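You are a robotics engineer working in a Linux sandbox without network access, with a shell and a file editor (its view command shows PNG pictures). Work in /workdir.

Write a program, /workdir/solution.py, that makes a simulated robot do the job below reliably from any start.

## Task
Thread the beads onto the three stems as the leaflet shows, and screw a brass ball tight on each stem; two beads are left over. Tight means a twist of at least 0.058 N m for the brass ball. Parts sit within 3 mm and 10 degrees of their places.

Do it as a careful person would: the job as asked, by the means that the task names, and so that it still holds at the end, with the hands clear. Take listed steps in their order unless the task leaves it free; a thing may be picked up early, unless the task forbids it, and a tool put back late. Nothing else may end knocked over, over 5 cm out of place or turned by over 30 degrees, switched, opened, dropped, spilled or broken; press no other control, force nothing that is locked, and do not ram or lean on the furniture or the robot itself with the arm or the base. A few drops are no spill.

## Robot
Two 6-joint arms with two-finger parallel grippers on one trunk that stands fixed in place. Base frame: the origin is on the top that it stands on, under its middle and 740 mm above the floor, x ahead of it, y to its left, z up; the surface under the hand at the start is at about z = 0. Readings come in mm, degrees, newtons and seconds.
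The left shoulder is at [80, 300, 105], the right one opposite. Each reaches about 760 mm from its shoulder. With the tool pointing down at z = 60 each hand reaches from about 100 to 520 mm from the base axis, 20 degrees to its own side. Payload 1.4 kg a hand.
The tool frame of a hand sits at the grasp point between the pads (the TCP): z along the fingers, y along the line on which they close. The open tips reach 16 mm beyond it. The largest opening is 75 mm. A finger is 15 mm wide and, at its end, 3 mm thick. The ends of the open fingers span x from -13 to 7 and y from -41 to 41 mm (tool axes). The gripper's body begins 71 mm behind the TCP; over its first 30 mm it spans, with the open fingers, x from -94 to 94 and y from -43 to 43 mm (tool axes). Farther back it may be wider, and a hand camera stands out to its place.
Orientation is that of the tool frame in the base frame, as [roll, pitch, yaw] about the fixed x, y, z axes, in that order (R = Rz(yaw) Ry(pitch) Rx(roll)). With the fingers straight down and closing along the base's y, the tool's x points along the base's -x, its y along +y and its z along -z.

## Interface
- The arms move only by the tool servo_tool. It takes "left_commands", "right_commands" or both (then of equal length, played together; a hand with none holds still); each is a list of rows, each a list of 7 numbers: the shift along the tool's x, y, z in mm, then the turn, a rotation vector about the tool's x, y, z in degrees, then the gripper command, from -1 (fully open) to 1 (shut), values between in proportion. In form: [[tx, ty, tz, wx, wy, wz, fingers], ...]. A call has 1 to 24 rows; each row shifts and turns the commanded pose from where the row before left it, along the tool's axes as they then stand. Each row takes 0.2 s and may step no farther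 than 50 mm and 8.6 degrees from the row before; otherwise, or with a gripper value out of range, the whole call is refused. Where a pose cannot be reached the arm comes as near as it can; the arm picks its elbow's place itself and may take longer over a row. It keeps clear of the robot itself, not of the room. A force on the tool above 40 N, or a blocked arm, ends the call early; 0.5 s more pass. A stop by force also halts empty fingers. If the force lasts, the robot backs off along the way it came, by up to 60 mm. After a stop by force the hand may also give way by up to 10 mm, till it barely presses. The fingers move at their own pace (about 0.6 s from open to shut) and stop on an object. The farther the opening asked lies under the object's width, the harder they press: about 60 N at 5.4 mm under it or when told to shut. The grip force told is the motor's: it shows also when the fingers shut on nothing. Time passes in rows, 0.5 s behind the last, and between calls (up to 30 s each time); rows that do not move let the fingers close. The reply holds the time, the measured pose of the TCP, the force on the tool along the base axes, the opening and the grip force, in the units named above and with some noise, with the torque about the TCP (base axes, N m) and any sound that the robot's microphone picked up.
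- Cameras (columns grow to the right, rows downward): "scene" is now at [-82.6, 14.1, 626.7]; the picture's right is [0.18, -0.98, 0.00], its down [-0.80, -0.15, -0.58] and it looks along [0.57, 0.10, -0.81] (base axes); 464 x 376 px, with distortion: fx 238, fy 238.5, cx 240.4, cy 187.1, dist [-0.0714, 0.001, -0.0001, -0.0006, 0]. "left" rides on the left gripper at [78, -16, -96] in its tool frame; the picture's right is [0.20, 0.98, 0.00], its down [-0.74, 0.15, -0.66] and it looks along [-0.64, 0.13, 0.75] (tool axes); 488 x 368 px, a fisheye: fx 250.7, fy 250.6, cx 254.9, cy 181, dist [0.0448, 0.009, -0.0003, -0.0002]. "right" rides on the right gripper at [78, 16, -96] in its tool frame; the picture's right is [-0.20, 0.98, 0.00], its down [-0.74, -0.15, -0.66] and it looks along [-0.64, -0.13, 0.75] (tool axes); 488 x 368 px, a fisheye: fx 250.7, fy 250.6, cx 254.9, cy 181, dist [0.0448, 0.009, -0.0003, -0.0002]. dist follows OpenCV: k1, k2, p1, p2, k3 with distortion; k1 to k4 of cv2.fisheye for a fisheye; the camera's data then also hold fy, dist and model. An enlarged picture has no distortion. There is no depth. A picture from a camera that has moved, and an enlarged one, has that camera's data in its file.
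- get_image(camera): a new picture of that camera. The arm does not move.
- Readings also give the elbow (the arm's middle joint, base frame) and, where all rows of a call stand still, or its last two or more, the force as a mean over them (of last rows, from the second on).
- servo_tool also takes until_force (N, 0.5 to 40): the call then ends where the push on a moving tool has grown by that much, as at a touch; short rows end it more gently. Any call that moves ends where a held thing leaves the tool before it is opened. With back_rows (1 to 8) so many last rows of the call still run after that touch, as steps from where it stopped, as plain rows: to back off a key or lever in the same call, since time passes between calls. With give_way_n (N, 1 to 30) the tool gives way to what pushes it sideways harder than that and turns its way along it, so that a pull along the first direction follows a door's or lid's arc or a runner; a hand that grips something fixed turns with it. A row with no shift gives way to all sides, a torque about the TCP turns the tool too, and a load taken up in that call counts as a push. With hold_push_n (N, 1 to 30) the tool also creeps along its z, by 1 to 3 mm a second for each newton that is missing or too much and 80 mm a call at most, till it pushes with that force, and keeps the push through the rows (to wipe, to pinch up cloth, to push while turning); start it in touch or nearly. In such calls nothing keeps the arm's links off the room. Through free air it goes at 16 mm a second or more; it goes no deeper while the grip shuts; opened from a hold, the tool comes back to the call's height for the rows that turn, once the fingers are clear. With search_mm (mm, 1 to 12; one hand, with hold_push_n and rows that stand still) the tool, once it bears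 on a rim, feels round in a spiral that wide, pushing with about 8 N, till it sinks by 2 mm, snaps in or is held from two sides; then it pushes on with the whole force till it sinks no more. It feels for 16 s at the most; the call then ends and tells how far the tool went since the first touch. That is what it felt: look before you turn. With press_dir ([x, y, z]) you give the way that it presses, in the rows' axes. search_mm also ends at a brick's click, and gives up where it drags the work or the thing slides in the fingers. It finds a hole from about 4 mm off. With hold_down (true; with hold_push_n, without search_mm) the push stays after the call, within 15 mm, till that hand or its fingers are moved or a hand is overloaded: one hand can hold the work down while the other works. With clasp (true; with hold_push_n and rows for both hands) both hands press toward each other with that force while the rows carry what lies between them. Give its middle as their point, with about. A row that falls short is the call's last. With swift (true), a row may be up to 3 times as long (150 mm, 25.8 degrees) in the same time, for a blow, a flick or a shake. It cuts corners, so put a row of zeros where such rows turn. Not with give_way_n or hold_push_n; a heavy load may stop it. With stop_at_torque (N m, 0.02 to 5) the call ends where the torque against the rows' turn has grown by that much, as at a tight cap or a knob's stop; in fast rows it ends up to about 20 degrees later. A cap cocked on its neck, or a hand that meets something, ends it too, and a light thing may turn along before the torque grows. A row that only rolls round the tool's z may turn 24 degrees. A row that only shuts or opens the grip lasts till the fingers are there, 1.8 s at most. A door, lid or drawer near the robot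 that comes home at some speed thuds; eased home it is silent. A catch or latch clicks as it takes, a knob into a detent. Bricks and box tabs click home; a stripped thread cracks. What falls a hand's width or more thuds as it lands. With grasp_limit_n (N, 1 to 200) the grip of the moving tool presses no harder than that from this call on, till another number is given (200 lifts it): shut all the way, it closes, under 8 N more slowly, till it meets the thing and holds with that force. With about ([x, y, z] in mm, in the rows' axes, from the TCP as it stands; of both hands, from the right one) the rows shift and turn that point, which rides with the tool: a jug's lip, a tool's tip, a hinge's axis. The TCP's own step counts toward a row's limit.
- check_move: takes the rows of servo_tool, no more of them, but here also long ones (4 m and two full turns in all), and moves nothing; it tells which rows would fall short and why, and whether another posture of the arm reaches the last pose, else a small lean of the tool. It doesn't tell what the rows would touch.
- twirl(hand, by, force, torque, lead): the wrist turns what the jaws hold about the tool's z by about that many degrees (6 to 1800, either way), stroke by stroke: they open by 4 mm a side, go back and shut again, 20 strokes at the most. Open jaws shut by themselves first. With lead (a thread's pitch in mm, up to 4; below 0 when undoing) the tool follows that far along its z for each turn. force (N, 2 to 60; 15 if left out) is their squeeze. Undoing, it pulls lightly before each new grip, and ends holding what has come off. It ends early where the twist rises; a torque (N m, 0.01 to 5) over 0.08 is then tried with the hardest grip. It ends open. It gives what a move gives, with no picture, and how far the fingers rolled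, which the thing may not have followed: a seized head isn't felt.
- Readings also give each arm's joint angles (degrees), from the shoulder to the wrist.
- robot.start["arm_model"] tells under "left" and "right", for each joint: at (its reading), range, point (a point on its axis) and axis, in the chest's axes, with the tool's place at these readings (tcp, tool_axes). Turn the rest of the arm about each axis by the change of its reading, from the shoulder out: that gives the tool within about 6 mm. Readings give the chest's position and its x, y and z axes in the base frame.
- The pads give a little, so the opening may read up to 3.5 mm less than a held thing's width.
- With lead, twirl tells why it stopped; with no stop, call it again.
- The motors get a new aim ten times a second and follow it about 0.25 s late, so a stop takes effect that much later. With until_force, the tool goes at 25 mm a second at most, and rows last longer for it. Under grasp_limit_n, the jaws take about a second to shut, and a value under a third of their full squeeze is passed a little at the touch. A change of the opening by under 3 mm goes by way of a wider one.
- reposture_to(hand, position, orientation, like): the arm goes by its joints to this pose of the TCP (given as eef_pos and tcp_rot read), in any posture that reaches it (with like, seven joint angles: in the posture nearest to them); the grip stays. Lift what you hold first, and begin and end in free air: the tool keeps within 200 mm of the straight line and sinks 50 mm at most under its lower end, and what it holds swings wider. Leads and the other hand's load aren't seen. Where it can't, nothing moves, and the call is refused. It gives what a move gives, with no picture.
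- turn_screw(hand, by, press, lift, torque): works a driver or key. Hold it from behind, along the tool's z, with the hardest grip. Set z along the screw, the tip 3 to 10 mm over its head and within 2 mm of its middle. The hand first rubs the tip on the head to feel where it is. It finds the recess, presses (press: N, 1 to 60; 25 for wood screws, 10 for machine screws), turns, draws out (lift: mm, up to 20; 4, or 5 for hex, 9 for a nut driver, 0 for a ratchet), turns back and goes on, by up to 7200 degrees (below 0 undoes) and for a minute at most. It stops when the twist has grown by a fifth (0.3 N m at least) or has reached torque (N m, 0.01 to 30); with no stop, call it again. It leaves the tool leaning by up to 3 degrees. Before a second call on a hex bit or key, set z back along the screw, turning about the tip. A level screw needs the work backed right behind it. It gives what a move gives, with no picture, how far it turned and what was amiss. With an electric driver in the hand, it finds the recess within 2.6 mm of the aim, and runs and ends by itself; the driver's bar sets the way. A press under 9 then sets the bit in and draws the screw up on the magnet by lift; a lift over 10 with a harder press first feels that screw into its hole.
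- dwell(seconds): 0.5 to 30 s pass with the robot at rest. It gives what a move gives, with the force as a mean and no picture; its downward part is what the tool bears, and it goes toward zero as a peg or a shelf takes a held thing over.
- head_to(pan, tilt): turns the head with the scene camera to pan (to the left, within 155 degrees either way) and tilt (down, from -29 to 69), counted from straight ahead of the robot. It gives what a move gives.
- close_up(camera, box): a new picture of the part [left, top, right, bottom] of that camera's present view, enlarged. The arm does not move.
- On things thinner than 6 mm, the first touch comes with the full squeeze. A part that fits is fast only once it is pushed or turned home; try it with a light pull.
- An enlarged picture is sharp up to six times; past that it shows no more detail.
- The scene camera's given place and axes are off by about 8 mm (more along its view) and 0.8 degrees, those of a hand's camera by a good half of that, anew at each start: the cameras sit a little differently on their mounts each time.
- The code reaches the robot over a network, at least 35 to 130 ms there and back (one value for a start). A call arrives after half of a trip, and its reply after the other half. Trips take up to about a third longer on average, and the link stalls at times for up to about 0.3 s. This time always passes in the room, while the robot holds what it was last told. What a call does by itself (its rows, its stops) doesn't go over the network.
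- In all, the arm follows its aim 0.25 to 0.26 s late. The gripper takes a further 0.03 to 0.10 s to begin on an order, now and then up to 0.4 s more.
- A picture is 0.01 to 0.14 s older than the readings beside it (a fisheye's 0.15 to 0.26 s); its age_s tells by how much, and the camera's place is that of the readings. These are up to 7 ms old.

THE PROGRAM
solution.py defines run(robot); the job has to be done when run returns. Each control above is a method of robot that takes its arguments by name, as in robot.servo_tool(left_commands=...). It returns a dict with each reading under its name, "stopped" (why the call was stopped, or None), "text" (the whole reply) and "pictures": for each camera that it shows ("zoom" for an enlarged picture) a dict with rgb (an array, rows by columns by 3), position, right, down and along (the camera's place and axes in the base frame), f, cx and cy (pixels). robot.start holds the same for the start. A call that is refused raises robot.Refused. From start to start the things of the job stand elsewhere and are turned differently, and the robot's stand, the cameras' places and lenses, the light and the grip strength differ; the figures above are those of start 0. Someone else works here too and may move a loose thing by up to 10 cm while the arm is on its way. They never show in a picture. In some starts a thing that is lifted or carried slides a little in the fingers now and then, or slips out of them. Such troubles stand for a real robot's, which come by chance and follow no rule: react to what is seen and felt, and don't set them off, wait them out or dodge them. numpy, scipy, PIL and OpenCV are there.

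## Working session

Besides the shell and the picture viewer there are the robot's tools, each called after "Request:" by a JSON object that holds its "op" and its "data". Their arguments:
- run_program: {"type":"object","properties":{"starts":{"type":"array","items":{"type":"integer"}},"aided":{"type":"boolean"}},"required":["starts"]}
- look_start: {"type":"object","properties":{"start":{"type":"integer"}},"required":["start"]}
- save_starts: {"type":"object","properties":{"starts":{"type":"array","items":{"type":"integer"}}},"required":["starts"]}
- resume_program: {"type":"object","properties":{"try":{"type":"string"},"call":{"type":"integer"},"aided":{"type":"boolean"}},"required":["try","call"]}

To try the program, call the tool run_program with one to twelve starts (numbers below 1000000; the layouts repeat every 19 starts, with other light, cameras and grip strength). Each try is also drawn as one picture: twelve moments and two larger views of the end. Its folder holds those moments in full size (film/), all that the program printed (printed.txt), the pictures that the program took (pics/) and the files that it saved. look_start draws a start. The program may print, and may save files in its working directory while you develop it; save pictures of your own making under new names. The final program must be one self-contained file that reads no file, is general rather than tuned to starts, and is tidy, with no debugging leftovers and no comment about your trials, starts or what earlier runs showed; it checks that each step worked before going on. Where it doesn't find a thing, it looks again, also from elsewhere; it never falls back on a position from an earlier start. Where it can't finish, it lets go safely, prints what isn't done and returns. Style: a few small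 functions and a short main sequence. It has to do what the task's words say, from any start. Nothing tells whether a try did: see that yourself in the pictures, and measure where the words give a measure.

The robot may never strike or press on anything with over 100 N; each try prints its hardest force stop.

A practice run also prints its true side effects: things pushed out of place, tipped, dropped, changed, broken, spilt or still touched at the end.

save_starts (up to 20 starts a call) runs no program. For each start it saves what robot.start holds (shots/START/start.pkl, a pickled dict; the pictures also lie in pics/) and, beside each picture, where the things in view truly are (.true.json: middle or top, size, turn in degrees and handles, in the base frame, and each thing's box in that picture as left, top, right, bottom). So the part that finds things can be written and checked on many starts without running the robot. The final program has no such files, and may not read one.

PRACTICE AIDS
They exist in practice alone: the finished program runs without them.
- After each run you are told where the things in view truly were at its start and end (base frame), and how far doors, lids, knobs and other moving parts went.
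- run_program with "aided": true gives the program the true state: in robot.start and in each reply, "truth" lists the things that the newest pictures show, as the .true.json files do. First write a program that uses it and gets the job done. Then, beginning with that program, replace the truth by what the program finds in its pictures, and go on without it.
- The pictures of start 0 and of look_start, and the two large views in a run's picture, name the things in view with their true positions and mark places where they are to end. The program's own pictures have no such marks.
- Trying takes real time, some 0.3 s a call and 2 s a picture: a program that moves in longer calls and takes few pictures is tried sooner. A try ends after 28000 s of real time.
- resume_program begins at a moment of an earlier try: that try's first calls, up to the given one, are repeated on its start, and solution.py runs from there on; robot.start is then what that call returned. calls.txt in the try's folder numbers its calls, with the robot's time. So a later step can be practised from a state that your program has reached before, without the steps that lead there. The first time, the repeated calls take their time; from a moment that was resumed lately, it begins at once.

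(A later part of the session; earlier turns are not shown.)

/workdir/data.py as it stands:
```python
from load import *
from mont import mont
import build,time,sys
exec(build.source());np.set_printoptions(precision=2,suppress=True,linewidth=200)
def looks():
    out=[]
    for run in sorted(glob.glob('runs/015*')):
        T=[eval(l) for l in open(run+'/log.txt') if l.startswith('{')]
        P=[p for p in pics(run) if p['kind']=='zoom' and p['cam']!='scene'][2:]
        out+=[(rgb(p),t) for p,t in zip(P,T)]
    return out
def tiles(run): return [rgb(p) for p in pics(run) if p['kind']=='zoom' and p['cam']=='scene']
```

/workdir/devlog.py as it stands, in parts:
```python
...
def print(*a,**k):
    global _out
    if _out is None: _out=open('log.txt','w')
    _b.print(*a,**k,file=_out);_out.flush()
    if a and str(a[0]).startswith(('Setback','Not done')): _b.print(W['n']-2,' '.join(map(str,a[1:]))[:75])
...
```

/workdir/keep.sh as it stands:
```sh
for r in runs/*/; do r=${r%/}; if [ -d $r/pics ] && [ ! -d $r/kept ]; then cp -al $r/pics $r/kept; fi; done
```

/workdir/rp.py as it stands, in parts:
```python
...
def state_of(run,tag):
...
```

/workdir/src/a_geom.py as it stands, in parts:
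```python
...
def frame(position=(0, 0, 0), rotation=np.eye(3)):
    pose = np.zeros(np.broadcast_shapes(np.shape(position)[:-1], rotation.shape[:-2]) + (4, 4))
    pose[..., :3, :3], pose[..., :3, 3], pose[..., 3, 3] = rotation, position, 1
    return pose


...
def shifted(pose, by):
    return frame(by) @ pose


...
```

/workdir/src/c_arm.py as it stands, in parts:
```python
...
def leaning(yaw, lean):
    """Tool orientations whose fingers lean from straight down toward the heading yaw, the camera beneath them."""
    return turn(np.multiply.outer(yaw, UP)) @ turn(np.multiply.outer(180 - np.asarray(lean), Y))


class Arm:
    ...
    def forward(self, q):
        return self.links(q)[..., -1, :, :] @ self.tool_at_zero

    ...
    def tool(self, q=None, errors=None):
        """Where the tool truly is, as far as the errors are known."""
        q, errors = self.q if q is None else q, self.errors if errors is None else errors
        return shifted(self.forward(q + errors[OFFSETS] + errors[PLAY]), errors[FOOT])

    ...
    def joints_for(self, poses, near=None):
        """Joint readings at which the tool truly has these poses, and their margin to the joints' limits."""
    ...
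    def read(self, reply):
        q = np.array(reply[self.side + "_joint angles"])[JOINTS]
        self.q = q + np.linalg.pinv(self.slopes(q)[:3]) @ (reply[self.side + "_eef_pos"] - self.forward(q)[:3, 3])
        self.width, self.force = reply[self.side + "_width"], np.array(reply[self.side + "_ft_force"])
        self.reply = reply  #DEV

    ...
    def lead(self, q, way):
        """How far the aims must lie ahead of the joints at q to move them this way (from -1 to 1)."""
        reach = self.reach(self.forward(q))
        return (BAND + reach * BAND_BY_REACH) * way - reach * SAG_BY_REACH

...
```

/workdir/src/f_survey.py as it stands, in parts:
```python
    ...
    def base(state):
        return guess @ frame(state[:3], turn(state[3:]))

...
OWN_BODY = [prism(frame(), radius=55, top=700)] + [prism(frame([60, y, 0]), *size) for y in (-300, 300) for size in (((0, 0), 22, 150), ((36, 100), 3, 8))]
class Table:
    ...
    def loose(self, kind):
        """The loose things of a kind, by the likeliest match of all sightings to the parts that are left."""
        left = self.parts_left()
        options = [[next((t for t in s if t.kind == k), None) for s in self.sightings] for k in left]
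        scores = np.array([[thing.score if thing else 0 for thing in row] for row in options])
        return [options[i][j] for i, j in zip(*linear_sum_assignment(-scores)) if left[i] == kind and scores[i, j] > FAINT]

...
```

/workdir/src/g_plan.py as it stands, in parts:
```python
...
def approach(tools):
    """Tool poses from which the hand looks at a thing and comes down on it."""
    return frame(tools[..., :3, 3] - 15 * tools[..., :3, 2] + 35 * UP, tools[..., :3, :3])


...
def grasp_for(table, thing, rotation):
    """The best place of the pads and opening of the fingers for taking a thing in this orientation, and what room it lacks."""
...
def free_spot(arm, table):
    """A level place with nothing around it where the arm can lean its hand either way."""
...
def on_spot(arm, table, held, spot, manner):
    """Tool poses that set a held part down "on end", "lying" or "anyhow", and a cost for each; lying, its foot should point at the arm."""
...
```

```bash
cd /workdir && sh keep.sh; ls runs | tail -14; cat lg.sh f.sh; for s in 119 132 131; do echo == $s; grep -E "^STEP|plan|Setback|stopped|TRUE look|shut|set down" runs/029_start$s/log.txt | cut -c1-210 | head -60; done
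```

```text
028_start97
028_start98
029_start115
029_start117
029_start119
029_start120
029_start124
029_start125
029_start127
029_start128
029_start129
029_start130
029_start131
029_start132
# sh lg.sh run from to
sed -n "/STEP $2/,/STEP $3/p" runs/$1/log.txt | grep -v "check_move\|nudge\|survey\| base \|lowered" | cut -c1-${4:-150}
sed -n "/STEP $2/,/STEP $3/p" runs/$1/log.txt | grep -v "survey\| base \|lowered\|nudge" | sed 's/would fall short: row [0-9, ]*//; s/the arm would meet the robot.s body/BODY/; s/no clear posture reaches the last pose/noclear/; s/another posture of the arm reaches the last pose/another/' | cut -c1-${4:-130} | awk '{k=$1; if(k==p && $1=="check_move"){n++} else {if(n>0)print "      ... +" n; n=0; print}; p=k}'
== 119
STEP -1_0 get_ready () t 0.0 call 0 20:00:44
STEP 0_0 put_on_stem (('red', 'round'), 1) t 99.7 call 66 20:03:04
  plan [124.84 234.     8.7 ] 0 left 13.7 [  0. -15.] [-1.5  0.  12.9] 34.6 [0. 0. 0.] lack 0
   TRUE look ('red', 'round') depth -1.3 across [ 5.1  -3.28  0.86] tilt 0 2
  plan [124.77 233.92   8.7 ] 0 left 21.8 [-10. -20.] [ 0.   0.  12.9] 34.6 [-5.38  3.26 -1.86] lack 2.0
   TRUE look ('red', 'round') depth -1.2 across [ 4.87 -3.17  0.81] tilt 0 2
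  plan [124.71 233.86   8.7 ] 0 left 20.5 [-20. -20.] [3. 0. 9.] 34.6 [-5.16  3.14 -1.67] lack 1.8
   stopped: ["rm can: row 2 (row 2: the arm would meet the robot's body; short by 6.0 mm and 0.0 degrees)"]
   TRUE look ('red', 'round') depth -0.4 across [ 4.14 -3.19  0.7 ] tilt 0 1
  plan [124.69 233.83   8.7 ] 0 left 20.3 [-20. -20.] [ 3. -0.  9.] 34.6 [-4.55  3.16 -0.83] lack 1.8
   TRUE look ('red', 'round') depth -0.0 across [ 4.24 -3.34  0.72] tilt 0 1
  plan [124.66 233.79   8.7 ] 0 left 23.4 [ -8. -15.] [ 4.5  0.  12.9] 34.6 [-4.7   3.33 -0.44] lack 2.2
   TRUE look ('red', 'round') depth -1.6 across [ 4.64 -3.29  1.01] tilt 0 2
  plan [124.6  233.72   8.7 ] 0 left 20.3 [-20. -20.] [3. 0. 9.] 34.6 [-4.62  3.46 -2.25] lack 1.8
   TRUE look ('red', 'round') depth 1.2 across [ 4.12 -3.61  0.68] tilt 0 0
  plan [124.58 233.71   8.7 ] 0 left 20.4 [-20. -20.] [3. 0. 9.] 34.6 [-4.74  3.64  0.79] lack 1.8
   TRUE look ('red', 'round') depth 1.6 across [ 4.01 -3.67  0.66] tilt 0 1
  plan [124.55 233.67   8.7 ] 0 left 24.8 [ 20. -35.] [ 0.   0.  12.9] 34.6 [-4.69  3.71  1.24] lack 2.1
   TRUE look ('red', 'round') depth -0.6 across [ 6.45 -1.82 -0.58] tilt 0 1
Setback: the red round doesn't come into clear view
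STEP 0_1 put_on_stem (('red', 'round'), 1) t 497.8 call 1829 20:20:19
  plan [125.04 234.15   8.7 ] 0 left 11.5 [  0. -15.] [-1.5 -0.   9. ] 34.6 [0. 0. 0.] lack 0
   TRUE look ('red', 'round') depth -1.1 across [ 5.03 -3.09  0.95] tilt 0 2
  plan [124.98 234.08   8.7 ] 0 left 6.7 [  0. -20.] [-3.  0.  9.] 34.6 [-5.54  2.9  -1.75] lack 0
   shut round 20.1 15.5
  set down [310. 390.   0.] 0 [130. -19.]
  plan [310.  390.    8.7] 0 left 8.1 [70. 25.] [ 1.5  0.  10.3] 34.6 [0. 0. 0.] lack 0
   TRUE look ('red', 'round') depth -2.0 across [4.01 0.33 1.21] tilt 0 2
  plan [309.88 389.88   8.7 ] 0 left 3.8 [69. 25.] [ 1.5  0.  10.3] 34.6 [-1.62  3.49 -2.27] lack 0
   shut round 19.7 12.7
STEP 1_0 put_on_stem (('teal', 'barrel'), 1) t 635.9 call 1979 20:23:20
  plan [ 120.15 -230.48   12.45] 0 right 22.5 [ 10. -15.] [ 4.5  0.  12.9] 29.9 [0. 0. 0.] lack 2.0
   TRUE look ('teal', 'barrel') depth -0.1 across [4.65 1.92 1.09] tilt 0 2
Setback: there is no way to take the teal barrel
STEP 1_1 put_on_stem (('teal', 'barrel'), 1) t 727.0 call 2552 20:28:40
  plan [ 120.07 -230.49   12.45] 0 right 17.6 [ 10. -20.] [ 4.5 -0.  12.9] 29.9 [0. 0. 0.] lack 0.7
   TRUE look ('teal', 'barrel') depth 2.2 across [4.63 1.65 0.7 ] tilt 0 1
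Setback: there is no way to take the teal barrel
STEP 1_2 put_on_stem (('teal', 'barrel'), 1) t 880.4 call 3153 20:33:28
  plan [ 120.13 -230.5    12.45] 0 right 17.5 [ 10. -20.] [ 4.5  0.  12.9] 29.9 [0. 0. 0.] lack 0.6
   TRUE look ('teal', 'barrel') depth 0.8 across [4.44 1.61 0.73] tilt 0 1
  plan [ 120.08 -230.45   12.45] 0 right 24.2 [  0. -35.] [ 1.5  0.  12.9] 21.9 [-4.92 -1.37  0.64] lack 0.9
   TRUE look ('teal', 'barrel') depth 0.7 across [ 5.03  0.89 -0.23] tilt 0 1
  plan [ 120.06 -230.43   12.45] 0 right 24.3 [  0. -35.] [ 1.5  0.  12.9] 21.9 [-5.32 -0.66  1.52] lack 0.9
   TRUE look ('teal', 'barrel') depth 0.9 across [ 4.99  0.93 -0.14] tilt 0 1
  plan [ 120.04 -230.4    12.45] 0 right 24.6 [ -1. -35.] [ 3.   0.  11.6] 21.9 [-5.27 -0.71  1.55] lack 1.2
   TRUE look ('teal', 'barrel') depth 0.5 across [ 5.05  0.97 -0.21] tilt 0 0
  plan [ 120.03 -230.39   12.45] 0 right 24.3 [ -0. -35.] [ 1.5  0.  12.9] 21.9 [-5.31 -0.79  1.28] lack 0.9
   TRUE look ('teal', 'barrel') depth 1.1 across [ 5.1   0.77 -0.11] tilt 0 1
  plan [ 120.   -230.36   12.45] 0 right 24.1 [  0. -35.] [ 1.5 -0.  12.9] 21.9 [-5.34 -0.57  1.73] lack 0.9
   TRUE look ('teal', 'barrel') depth 1.0 across [ 5.59  0.93 -0.13] tilt 0 1
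Setback: there is no way to take the teal barrel
STEP 1_3 put_on_stem (('teal', 'barrel'), 1) t 1345.8 call 5200 20:48:27
  plan [ 120.09 -230.49   12.45] 0 right 17.6 [ 10. -20.] [ 4.5  0.  12.9] 29.9 [0. 0. 0.] lack 0.7
   TRUE look ('teal', 'barrel') depth 2.2 across [4.67 1.8  0.64] tilt 0 1
  plan [ 120.04 -230.44   12.45] 0 right 24.5 [ -0. -35.] [ 1.5  0.  12.9] 21.9 [-5.33 -1.45  2.12] lack 1.0
   TRUE look ('teal', 'barrel') depth 1.1 across [ 5.3   1.08 -0.12] tilt 0 1
  plan [ 120.01 -230.41   12.45] 0 right 24.5 [ -0. -35.] [ 3.   0.  11.6] 21.9 [-5.56 -0.85  1.73] lack 1.2
   TRUE look ('teal', 'barrel') depth 1.0 across [ 5.    1.03 -0.15] tilt 0 1
Setback: there is no way to take the teal barrel
== 132
STEP -1_0 get_ready () t 0.0 call 0 19:59:49
STEP 0_0 put_on_stem (('orange', 'disc'), 0) t 102.1 call 65 20:01:59
  plan [179.37 225.21  17.45] 0 left 10.5 [10. 25.] [ 4.5 -0.  12.9] 38.6 [0. 0. 0.] lack 0
   TRUE look ('orange', 'disc') depth -0.0 across [ 0.67 -0.1   0.62] tilt 0 1
  plan [179.3  225.14  17.45] 0 left 5.5 [10. 25.] [ 4.5 -0.  12.9] 38.6 [-0.85  0.18 -0.09] lack 0
   shut disc 23.6 14.1
STEP 1_0 put_on_stem (('red', 'round'), 1) t 145.6 call 94 20:02:51
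  plan [140.49 282.81   8.7 ] 0 left 16.6 [ 40. -25.] [-3.   0.  12.9] 34.6 [0. 0. 0.] lack 0.6
   TRUE look ('red', 'round') depth 0.9 across [4.96 0.78 0.1 ] tilt 180 3
  plan [140.39 282.69   8.7 ] 0 left 22.1 [ 30. -25.] [ 1.5  0.  12.9] 34.6 [-5.19 -1.34  1.12] lack 2.0
   TRUE look ('red', 'round') depth 0.6 across [ 4.43 -0.19  0.15] tilt 180 3
  plan [140.29 282.57   8.7 ] 0 left 21.9 [ 30. -25.] [ 1.5  0.  12.9] 34.6 [-4.59 -0.22  0.73] lack 1.9
   TRUE look ('red', 'round') depth 0.6 across [ 4.65 -0.42  0.16] tilt 180 3
  plan [140.2  282.45   8.7 ] 0 left 21.5 [ 31. -25.] [ 1.5  0.  12.9] 34.6 [-4.72  0.13  0.78] lack 1.9
   TRUE look ('red', 'round') depth 0.8 across [4.89 0.02 0.19] tilt 180 3
  plan [140.1  282.33   8.7 ] 0 left 22.4 [ 30. -25.] [ 1.5  0.  12.9] 34.6 [-4.87 -0.21  0.88] lack 2.1
   TRUE look ('red', 'round') depth 0.8 across [4.58 0.12 0.21] tilt 180 3
  plan [140.01 282.21   8.7 ] 0 left 21.9 [ 30. -25.] [ 1.5  0.  12.9] 34.6 [-4.47 -0.19  0.91] lack 1.9
   TRUE look ('red', 'round') depth 0.7 across [4.69 0.14 0.2 ] tilt 180 3
  plan [139.92 282.09   8.7 ] 0 left 21.6 [ 10. -25.] [ 1.5  0.  12.9] 34.6 [-4.47 -0.07  0.76] lack 1.8
   TRUE look ('red', 'round') depth 0.5 across [ 4.61 -1.21  0.22] tilt 180 3
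  plan [139.81 281.96   8.7 ] 0 left 21.1 [ 32. -30.] [-7.5 -0.   9. ] 34.6 [-4.31  1.44  0.61] lack 1.5
   TRUE look ('red', 'round') depth 0.8 across [4.28 0.22 0.17] tilt 180 0
Setback: the red round doesn't come into clear view
STEP 1_1 put_on_stem (('red', 'round'), 1) t 516.1 call 805 20:15:14
   stopped: ["rm can: row 1 (row 1: the arm would meet the robot's body; short by 9.0 mm and 0.0 degrees)"]
  plan [140.77 282.76   8.7 ] 0 left 16.6 [ 40. -25.] [-3.   0.  12.9] 34.6 [0. 0. 0.] lack 0.6
   TRUE look ('red', 'round') depth 0.9 across [5.03 0.64 0.09] tilt 180 3
  plan [140.67 282.64   8.7 ] 0 left 21.7 [ 30. -25.] [ 1.5  0.  12.9] 34.6 [-5.54 -1.14  1.08] lack 1.9
   TRUE look ('red', 'round') depth 0.5 across [ 5.06 -0.26  0.16] tilt 180 2
  plan [140.58 282.52   8.7 ] 0 left 21.4 [ 31. -25.] [ 1.5 -0.  12.9] 34.6 [-5.51 -0.09  0.65] lack 1.8
   TRUE look ('red', 'round') depth 0.7 across [ 4.63 -0.05  0.2 ] tilt 180 3
  plan [140.48 282.4    8.7 ] 0 left 21.8 [ 30. -25.] [ 1.5  0.  12.9] 34.6 [-4.99 -0.2   0.84] lack 1.9
   TRUE look ('red', 'round') depth 0.8 across [ 4.86 -0.1   0.19] tilt 180 3
  plan [140.39 282.29   8.7 ] 0 left 21.8 [ 30. -25.] [ 1.5  0.  12.9] 34.6 [-5.12 -0.04  0.86] lack 1.9
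   TRUE look ('red', 'round') depth 0.9 across [ 4.95 -0.2   0.14] tilt 180 3
  plan [140.29 282.16   8.7 ] 0 left 22.2 [ 29. -25.] [ 1.5  0.  12.9] 34.6 [-5.11  0.17  1.02] lack 2.0
   TRUE look ('red', 'round') depth 0.8 across [ 4.79 -0.03  0.17] tilt 180 3
  plan [140.2  282.04   8.7 ] 0 left 21.6 [ 30. -25.] [ 1.5 -0.  12.9] 34.6 [-4.86  0.14  0.94] lack 1.9
   TRUE look ('red', 'round') depth 0.8 across [ 4.75 -0.22  0.16] tilt 180 3
  plan [140.1  281.92   8.7 ] 0 left 21.7 [ 30. -25.] [ 1.5  0.  12.9] 34.6 [-4.73  0.45  0.9 ] lack 1.9
   TRUE look ('red', 'round') depth 0.8 across [4.76 0.01 0.17] tilt 180 3
Setback: the red round doesn't come into clear view
STEP 1_2 put_on_stem (('red', 'round'), 1) t 916.9 call 1516 20:25:31
  plan [140.73 282.77   8.7 ] 0 left 16.6 [ 40. -25.] [-3.   0.  12.9] 34.6 [0. 0. 0.] lack 0.6
   TRUE look ('red', 'round') depth 0.7 across [4.92 0.38 0.07] tilt 180 3
  plan [140.63 282.65   8.7 ] 0 left 21.5 [ 30. -25.] [ 1.5  0.  12.9] 34.6 [-5.39 -0.88  0.93] lack 1.8
   TRUE look ('red', 'round') depth 0.7 across [4.84 0.05 0.21] tilt 180 3
  plan [140.53 282.53   8.7 ] 0 left 21.8 [ 30. -25.] [ 1.5  0.  12.9] 34.6 [-5.25 -0.43  0.83] lack 1.9
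   TRUE look ('red', 'round') depth 0.7 across [ 4.64 -0.1   0.15] tilt 180 3
  plan [140.44 282.41   8.7 ] 0 left 21.6 [ 30. -25.] [ 1.5  0.  12.9] 34.6 [-4.96 -0.14  0.84] lack 1.9
   TRUE look ('red', 'round') depth 0.7 across [ 4.86 -0.1   0.21] tilt 180 3
  plan [140.35 282.29   8.7 ] 0 left 21.9 [ 30. -25.] [ 1.5 -0.  12.9] 34.6 [-5.09 -0.04  0.8 ] lack 1.9
   TRUE look ('red', 'round') depth 0.9 across [ 4.68 -0.21  0.15] tilt 180 3
  plan [140.26 282.18   8.7 ] 0 left 21.4 [ 31. -25.] [ 1.5 -0.  12.9] 34.6 [-4.82  0.17  1.06] lack 1.8
   TRUE look ('red', 'round') depth 0.9 across [ 5.24 -0.04  0.15] tilt 180 3
  plan [140.16 282.05   8.7 ] 0 left 21.9 [ 30. -25.] [ 1.5  0.  12.9] 34.6 [-5.27  0.13  1.05] lack 1.9
   TRUE look ('red', 'round') depth 0.7 across [4.69 0.02 0.19] tilt 180 3
  plan [140.06 281.93   8.7 ] 0 left 21.7 [ 30. -25.] [ 1.5  0.  12.9] 34.6 [-4.63  0.21  0.81] lack 1.9
   TRUE look ('red', 'round') depth -0.2 across [ 4.66 -0.22  0.19] tilt 180 1
== 131
STEP -1_0 get_ready () t 0.0 call 0 20:00:42
STEP 0_0 put_on_stem (('teal', 'barrel'), 1) t 92.1 call 61 20:02:57
  plan [ 191.92 -242.67   24.45] 0 right 7.6 [-18.  25.] [-1.5  0.   9. ] 29.9 [0. 0. 0.] lack 0
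   TRUE look ('teal', 'barrel') depth -0.6 across [ 0.82 -0.08  0.9 ] tilt 0 0
  plan [ 191.9  -242.64   24.45] 0 right 2.6 [-10.  25.] [-1.5 -0.   9. ] 29.9 [-0.49 -0.15 -0.73] lack 0
   shut barrel 15.2 13.9
STEP 1_0 only_fetch (('brass', 'ball'), 1) t 137.2 call 90 20:04:24
  plan [ 167.06 -292.7    15.9 ] 0 left 23.7 [-80.  35.] [ 4.5  0.  12.9] 31.8 [0. 0. 0.] lack 1.3
  plan [ 166.95 -292.56   15.9 ] 0 left 23.7 [-80.  35.] [ 4.5  0.  12.9] 31.8 [ 1.67 -1.91  4.77] lack 1.3
  plan [ 166.84 -292.43   15.9 ] 0 left 23.6 [-80.  35.] [ 4.5 -0.  12.9] 31.8 [ 1.64 -2.11  4.61] lack 1.3
  plan [ 166.74 -292.3    15.9 ] 0 left 23.6 [-80.  35.] [ 4.5  0.  12.9] 31.8 [ 1.65 -2.23  5.02] lack 1.3
  plan [ 166.65 -292.2    15.9 ] 0 left 23.6 [-80.  35.] [ 4.5  0.  12.9] 31.8 [ 1.85 -2.51  4.54] lack 1.3
  plan [ 166.55 -292.07   15.9 ] 0 left 23.6 [-80.  35.] [ 4.5 -0.  12.9] 31.8 [ 2.15 -2.72  4.74] lack 1.3
  plan [ 166.45 -291.95   15.9 ] 0 left 23.6 [-80.  35.] [ 4.5  0.  12.9] 31.8 [ 1.96 -2.54  4.79] lack 1.3
  plan [ 166.36 -291.84   15.9 ] 0 left 23.6 [-80.  35.] [ 4.5  0.  12.9] 31.8 [ 2.24 -2.49  4.59] lack 1.3
Setback: the brass ball doesn't come into clear view
STEP 1_1 only_fetch (('brass', 'ball'), 1) t 559.0 call 249 20:15:59
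  plan [ 167.08 -292.64   15.9 ] 0 left 23.7 [-80.  35.] [ 4.5  0.  12.9] 31.8 [0. 0. 0.] lack 1.3
  plan [ 166.98 -292.52   15.9 ] 0 left 23.6 [-80.  35.] [ 4.5 -0.  12.9] 31.8 [ 1.41 -2.4   5.15] lack 1.3
  plan [ 166.89 -292.4    15.9 ] 0 left 23.6 [-80.  35.] [ 4.5  0.  12.9] 31.8 [ 1.49 -2.54  4.96] lack 1.3
  plan [ 166.78 -292.27   15.9 ] 0 left 23.6 [-80.  35.] [ 4.5 -0.  12.9] 31.8 [ 1.81 -2.29  4.79] lack 1.3
  plan [ 166.71 -292.17   15.9 ] 0 left 23.6 [-80.  35.] [ 4.5  0.  12.9] 31.8 [ 1.81 -2.52  5.05] lack 1.3
  plan [ 166.61 -292.06   15.9 ] 0 left 23.6 [-79.  35.] [ 4.5 -0.  12.9] 31.8 [ 1.76 -2.97  5.11] lack 1.3
  plan [ 166.51 -291.94   15.9 ] 0 left 23.6 [-80.  35.] [ 4.5 -0.  12.9] 31.8 [ 1.82 -2.51  4.89] lack 1.3
  plan [ 166.41 -291.81   15.9 ] 0 left 23.6 [-80.  35.] [ 4.5 -0.  12.9] 31.8 [ 2.12 -3.35  5.25] lack 1.3
Setback: the brass ball doesn't come into clear view
STEP 1_2 only_fetch (('brass', 'ball'), 1) t 999.2 call 419 20:25:32
  plan [ 167.16 -292.65   15.9 ] 0 left 23.7 [-80.  35.] [ 4.5  0.  12.9] 31.8 [0. 0. 0.] lack 1.3
  plan [ 167.06 -292.53   15.9 ] 0 left 23.7 [-80.  35.] [ 4.5 -0.  12.9] 31.8 [ 1.6  -2.2   4.79] lack 1.3
  plan [ 166.97 -292.42   15.9 ] 0 left 23.6 [-80.  35.] [ 4.5 -0.  12.9] 31.8 [ 1.36 -2.24  4.82] lack 1.3
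  plan [ 166.88 -292.31   15.9 ] 0 left 23.6 [-80.  35.] [ 4.5  0.  12.9] 31.8 [ 1.42 -2.05  5.17] lack 1.3
  plan [ 166.79 -292.19   15.9 ] 0 left 23.6 [-79.  35.] [ 4.5  0.  12.9] 31.8 [ 1.64 -2.59  4.85] lack 1.3
  plan [ 166.7  -292.08   15.9 ] 0 left 23.6 [-80.  35.] [ 4.5 -0.  12.9] 31.8 [ 1.54 -2.65  4.6 ] lack 1.3
  plan [ 166.59 -291.95   15.9 ] 0 left 23.6 [-80.  35.] [ 4.5  0.  12.9] 31.8 [ 1.85 -2.49  5.02] lack 1.3
  plan [ 166.49 -291.83   15.9 ] 0 left 23.6 [-80.  35.] [ 4.5  0.  12.9] 31.8 [ 1.92 -2.73  4.7 ] lack 1.3
Setback: the brass ball doesn't come into clear view
STEP 1_3 only_fetch (('brass', 'ball'), 1) t 1445.5 call 603 20:33:56
  plan [ 167.08 -292.54   15.9 ] 0 left 23.7 [-80.  35.] [ 4.5  0.  12.9] 31.8 [0. 0. 0.] lack 1.3
  plan [ 166.96 -292.4    15.9 ] 0 left 23.6 [-80.  35.] [ 4.5 -0.  12.9] 31.8 [ 1.67 -2.14  4.54] lack 1.3
  plan [ 166.88 -292.29   15.9 ] 0 left 23.6 [-79.  35.] [ 4.5 -0.  12.9] 31.8 [ 1.6  -2.63  4.81] lack 1.3
  plan [ 166.78 -292.17   15.9 ] 0 left 23.6 [-80.  35.] [ 4.5  0.  12.9] 31.8 [ 1.72 -2.35  4.71] lack 1.3
  plan [ 166.69 -292.06   15.9 ] 0 left 23.6 [-79.  35.] [ 4.5  0.  12.9] 31.8 [ 1.65 -2.33  5.01] lack 1.3
Setback: the arm fell short of its aim
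STEP 1_4 only_fetch (('brass', 'ball'), 1) t 1735.8 call 735 20:39:02
  plan [ 167.13 -292.66   15.9 ] 0 left 24.3 [-60.  35.] [ 4.5 -0.  12.9] 31.8 [0. 0. 0.] lack 1.3
  plan [ 167.03 -292.54   15.9 ] 0 left 24.2 [-60.  35.] [ 4.5 -0.  12.9] 31.8 [-1.99 -2.66  4.87] lack 1.3
Setback: a pose is out of reach
STEP 1_5 only_fetch (('brass', 'ball'), 1) t 1834.0 call 811 20:40:57
  plan [ 167.15 -292.65   15.9 ] 0 left 24.9 [-100.   35.] [ 4.5  0.  12.9] 31.8 [0. 0. 0.] lack 1.3
  plan [ 167.04 -292.52   15.9 ] 0 left 25.5 [-101.   35.] [ 4.5 -0.  12.9] 31.8 [ 0.84 -3.99  4.76] lack 1.3
Setback: a pose is out of reach
STEP 2_0 stand_clear () t 1918.7 call 882 20:42:45
```

```bash
cd /workdir && cat > t_why2.py <<'E'
exec(open('rp.py').read())
arms,t=state_of('runs/'+sys.argv[1],sys.argv[2]);th=t.loose(tuple(sys.argv[3:5]))[0];a=arms[sys.argv[5]=='r']
err=np.array(eval(sys.argv[6]),float);y0,y1=int(sys.argv[7]),int(sys.argv[8])
print(th.centre,t.base[:3,3],a.errors)
spot=free_spot(a,t);body=list(OWN_BODY)
for y in range(y0,y1+1,10):
    o=[]
    for l in range(-45,1,5):
        R=leaning(y,l);OWN_BODY[:]=body;w=grasp_for(t,th,R);OWN_BODY[:]=[b for b in body if b[3]<20];w2=grasp_for(t,th,R);OWN_BODY[:]=body
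        T=shifted(w2.tool,err);q,m=a.joints_for(T);m2=a.joints_for(approach(T),q)[1];c=on_spot(a,t,w2.held,spot,'on end')[1].min()
        o.append(f"{m:3.0f},{m2:3.0f} {w.lack:3.1f}/{w2.lack:3.1f}{' ' if c<np.inf else '!'}")
    print(f"{y:4d}",'|'.join(o))
q=a.joints_for(shifted(frame(th.centre,leaning((y0+y1)/2,-25)),err))[0];P=a.forward(q)[:3,3];print('read place',P,'r',norm((P-a.points[0])[:2]),'lead',a.forward(q+a.lead(q,np.sign(q-a.joints_for(approach(a.tool(q)),q)[0])))[:3,3]-P)
E
export OMP_NUM_THREADS=1 OPENBLAS_NUM_THREADS=1; python3 t_why2.py 029_start119 1_0 teal barrel r '[-5,-1,1]' -40 40; python3 t_why2.py 029_start132 1_0 red round l '[-5,0,1]' 0 80;  python3 t_why2.py 029_start119 0_0 red round l '[-5,3,-1]' -40 40
```

```text
[ 120.15 -230.48   12.45] [272.26 -40.1    0.  ] [  0.85   0.04   0.    -0.38   1.78   1.07   0.17   0.01   0.05   0.06   0.17  -0.04   5.85   5.62  -0.57   1.62  -4.49 -12.73  -0.24   0.21  -0.12]
 -40  22,  8 5.9/5.9 | 22,  8 5.7/5.7 | 23,  8 3.9/3.9 | 22,  8 3.6/3.6 | 22,  8 1.2/1.2 | 22,  9 0.3/0.0 | 22,  9 1.3/0.0 | 21,  8 1.2/0.0 | 20,  8 0.5/0.0 | 19,  7 0.0/0.0 
 -30  21,  7 5.8/5.8 | 22,  8 5.4/5.4 | 22,  8 3.6/3.6 | 22,  8 3.4/3.4 | 22,  8 0.9/0.9 | 23,  9 0.0/0.0 | 23,  9 0.0/0.0 | 22,  9 0.6/0.0 | 22,  9 1.7/0.0 | 21,  9 1.8/0.0 
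 -20  20,  7 5.8/5.8 | 21,  7 5.8/5.8 | 21,  8 3.8/3.8 | 22,  8 3.6/3.6 | 22,  9 1.2/1.2 | 24, 10 0.0/0.0 | 24, 10 0.0/0.0 | 23, 10 0.0/0.0 | 22, 10 0.0/0.0 | 22, 10 1.7/0.0 
 -10  18,  6 5.5/5.5 | 21,  8 5.5/5.5 | 21,  8 5.0/5.0 | 21,  8 4.3/4.3 | 22,  9 1.2/1.2 | 24, 10 0.0/0.0 | 24, 11 0.0/0.0 | 24, 11 0.0/0.0 | 23, 11 0.0/0.0 | 22, 11 0.0/0.0 
   0  17,  5 5.0/5.0 | 19,  6 2.6/2.6 | 20,  7 1.0/1.0 | 21,  8 0.7/0.7 | 23,  9 0.3/0.3 | 24, 10 0.0/0.0 | 24, 11 0.0/0.0 | 25, 11 0.0/0.0 | 24, 12 0.0/0.0 | 23, 12 0.0/0.0 
  10  16,  4 5.0/5.0 | 18,  6 3.1/3.1 | 19,  7 1.2/1.2 | 21,  8 0.0/0.0 | 23, 10 0.0/0.0 | 24, 10 0.6/0.0 | 24, 11 2.0/0.0 | 25, 12 2.2/0.0 | 25, 12 2.1/0.0 | 23, 12 1.9/0.0 
  20  16,  4 5.0/5.0 | 17,  5 2.3/2.3 | 19,  6 1.9/1.9 | 21,  8 1.1/1.1 | 22,  9 0.0/0.0 | 24, 10 1.4/0.0 | 25, 11 4.1/0.0 | 25, 12 6.1/0.0 | 25, 12 6.1/0.0 | 24, 13 6.1/0.0 
  30  15,  4 6.9/6.9 | 17,  5 5.4/5.4 | 18,  6 4.8/4.8 | 20,  7 1.7/1.7 | 22,  9 0.0/0.0 | 24, 10 0.2/0.0 | 25, 11 3.3/0.0 | 25, 12 6.3/0.0 | 26, 13 8.5/0.0 | 24, 13 8.4/0.0 
  40  15,  3 6.0/6.0 | 16,  4 4.5/4.5 | 19,  6 4.4/4.4 | 19,  7 1.7/1.7 | 22,  9 0.0/0.0 | 23, 10 0.0/0.0 | 25, 11 2.0/0.0 | 25, 12 5.0/0.0 | 26, 13 7.8/0.0 | 24, 13 8.3/0.0 
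read place [ 108.35 -233.68   16.19] r 82.07572103520648 lead [-3.77  1.57 -2.74]
[140.49 282.81   8.7 ] [264.92  11.14   0.  ] [ 0.22 -0.27 -0.12 -1.07  0.81  0.7  -0.07 -0.01  0.05 -0.02  0.03 -0.05 -5.15  4.99 -0.54 -1.54 -1.26  2.29 -0.52 -0.75  0.13]
   0  15,  3 6.2/6.2 | 17,  5 5.9/5.9 | 18,  6 4.9/4.9 | 20,  7 2.8/2.8 | 21,  8 1.2/1.1 | 24, 11 2.3/0.0 | 25, 12 5.4/0.0 | 26, 13 8.4/0.0 | 26, 14 8.4/0.0 | 23, 14 8.6/0.0 
  10  15,  3 6.3/6.3 | 17,  5 5.3/5.3 | 19,  6 3.4/3.4 | 21,  8 3.5/3.5 | 22,  9 1.7/1.1 | 24, 11 3.7/0.0 | 25, 12 6.8/0.0 | 26, 13 8.3/0.0 | 25, 13 8.3/0.0 | 23, 14 8.0/0.0 
  20  16,  4 6.2/6.2 | 17,  5 4.0/4.0 | 19,  7 2.5/2.5 | 21,  8 1.7/1.2 | 22,  9 2.2/0.0 | 23, 10 4.5/0.0 | 25, 11 6.4/0.0 | 26, 12 6.3/0.0 | 25, 13 6.7/0.0 | 23, 13 6.2/0.0 
  30  17,  5 5.5/5.5 | 18,  6 4.0/4.0 | 20,  7 2.5/2.5 | 21,  8 1.8/1.2 | 23,  9 2.0/0.0 | 23, 10 2.9/0.0 | 25, 11 2.9/0.0 | 26, 12 3.2/0.0 | 24, 13 2.9/0.0 | 22, 13 3.0/0.0 
  40  18,  5 5.4/5.4 | 19,  7 4.0/4.0 | 21,  8 2.6/2.6 | 22,  8 1.9/1.9 | 22,  9 0.6/0.6 | 23, 10 0.0/0.0 | 25, 11 0.0/0.0 | 25, 12 0.0/0.0 | 23, 12 0.0/0.0 | 22, 12 0.0/0.0 
  50  19,  7 4.3/4.3 | 20,  7 4.0/4.0 | 22,  8 2.7/2.7 | 22,  9 1.9/1.9 | 23,  9 0.6/0.6 | 23, 10 0.0/0.0 | 24, 11 0.0/0.0 | 24, 11 0.0/0.0 | 23, 11 0.4/0.0 | 21, 11 2.8/0.0 
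  60  20,  7 2.4/2.4 | 21,  8 2.0/2.0 | 22,  8 2.6/2.6 | 23,  9 1.9/1.9 | 23,  9 0.6/0.6 | 23,  9 0.0/0.0 | 24, 10 0.0/0.0 | 22, 10 1.5/0.0 | 21, 10 3.5/0.0 | 21, 10 5.2/0.0 
  70  22,  8 2.3/2.3 | 23,  9 0.2/0.2 | 23,  9 0.1/0.1 | 23,  9 0.2/0.2 | 23,  9 0.6/0.0 | 23,  9 1.1/0.0 | 22, 10 2.6/0.0 | 21, 10 4.1/0.0 | 21,  9 4.6/0.0 | 20,  9 3.0/0.0 
  80  23,  9 2.3/2.3 | 24,  9 0.0/0.0 | 24,  9 0.0/0.0 | 23,  9 0.9/0.0 | 23,  9 2.3/0.0 | 22,  9 3.8/0.0 | 21,  9 4.7/0.0 | 20,  9 3.4/0.0 | 20,  8 2.2/0.0 | 19,  8 2.0/0.0 
read place [136.81 274.89  13.05] r 80.65020714587213 lead [-2.14 -3.53 -2.66]
[124.84 234.     8.7 ] [272.3  -40.09   0.  ] [-0.5   0.85 -0.62  0.75 -0.1   0.85 -0.02  0.02  0.05  0.04  0.14  0.02  3.56  4.23 -0.68  1.36 -2.8   2.27 -0.39  0.02  0.42]
 -40  16,  5 7.6/7.6 | 18,  7 7.1/7.1 | 20,  8 6.1/6.1 | 22,  9 3.6/3.6 | 24, 11 1.4/1.4 | 26, 13 0.6/0.0 | 28, 14 1.3/0.0 | 28, 16 4.2/0.0 | 26, 16 6.7/0.0 | 23, 17 7.4/0.0 
 -30  17,  5 6.7/6.7 | 19,  7 6.1/6.1 | 21,  8 5.9/5.9 | 22, 10 3.6/3.6 | 24, 11 1.1/1.1 | 26, 13 0.7/0.0 | 28, 14 2.2/0.0 | 28, 15 5.1/0.0 | 25, 16 7.4/0.0 | 23, 17 7.4/0.0 
 -20  17,  6 6.9/6.9 | 19,  7 6.2/6.2 | 21,  9 6.1/6.1 | 23, 10 3.6/3.6 | 24, 11 1.1/1.1 | 26, 13 1.8/0.0 | 28, 14 3.9/0.0 | 27, 15 6.6/0.0 | 25, 16 7.5/0.0 | 23, 17 7.3/0.0 
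 -10  18,  6 7.7/7.7 | 20,  8 7.0/7.0 | 21,  9 6.1/6.1 | 23, 10 3.6/3.6 | 25, 11 1.4/1.4 | 26, 13 2.0/0.0 | 28, 14 2.8/0.0 | 26, 15 3.6/0.0 | 24, 16 3.4/0.0 | 22, 16 3.2/0.0 
   0  19,  7 7.5/7.5 | 21,  9 6.1/6.1 | 23, 10 6.1/6.1 | 24, 11 3.7/3.7 | 25, 12 1.7/1.7 | 26, 13 0.2/0.2 | 27, 13 0.0/0.0 | 25, 15 0.0/0.0 | 24, 15 0.0/0.0 | 22, 15 0.0/0.0 
  10  20,  8 6.7/6.7 | 22,  9 5.3/5.3 | 24, 11 4.6/4.6 | 25, 12 3.2/3.2 | 26, 12 2.2/2.2 | 26, 12 1.5/1.5 | 27, 13 0.0/0.0 | 24, 14 0.0/0.0 | 23, 15 0.0/0.0 | 21, 15 0.0/0.0 
  20  22,  9 6.2/6.2 | 23, 10 4.7/4.7 | 24, 11 2.0/2.0 | 26, 12 1.0/1.0 | 26, 12 0.0/0.0 | 26, 13 0.0/0.0 | 25, 13 0.0/0.0 | 23, 14 0.0/0.0 | 22, 14 0.0/0.0 | 21, 14 0.8/0.0 
  30  23, 10 6.1/6.1 | 24, 10 4.7/4.7 | 25, 11 1.3/1.3 | 26, 12 0.0/0.0 | 25, 13 0.0/0.0 | 24, 13 0.0/0.0 | 23, 13 0.0/0.0 | 22, 13 0.0/0.0 | 21, 13 1.1/0.0 | 20, 13 2.1/0.0 
  40  25, 11 5.2/5.2 | 25, 11 4.5/4.5 | 26, 11 1.3/1.3 | 25, 12 0.0/0.0 | 23, 13 0.0/0.0 | 22, 12 0.0/0.0 | 21, 12 0.5/0.0 | 20, 12 1.3/0.0 | 20, 12 0.9/0.0 | 19, 11 0.0/0.0 
read place [116.26 232.54   6.84] r 87.84153992938333 lead [-4.   -1.45 -2.79]
```

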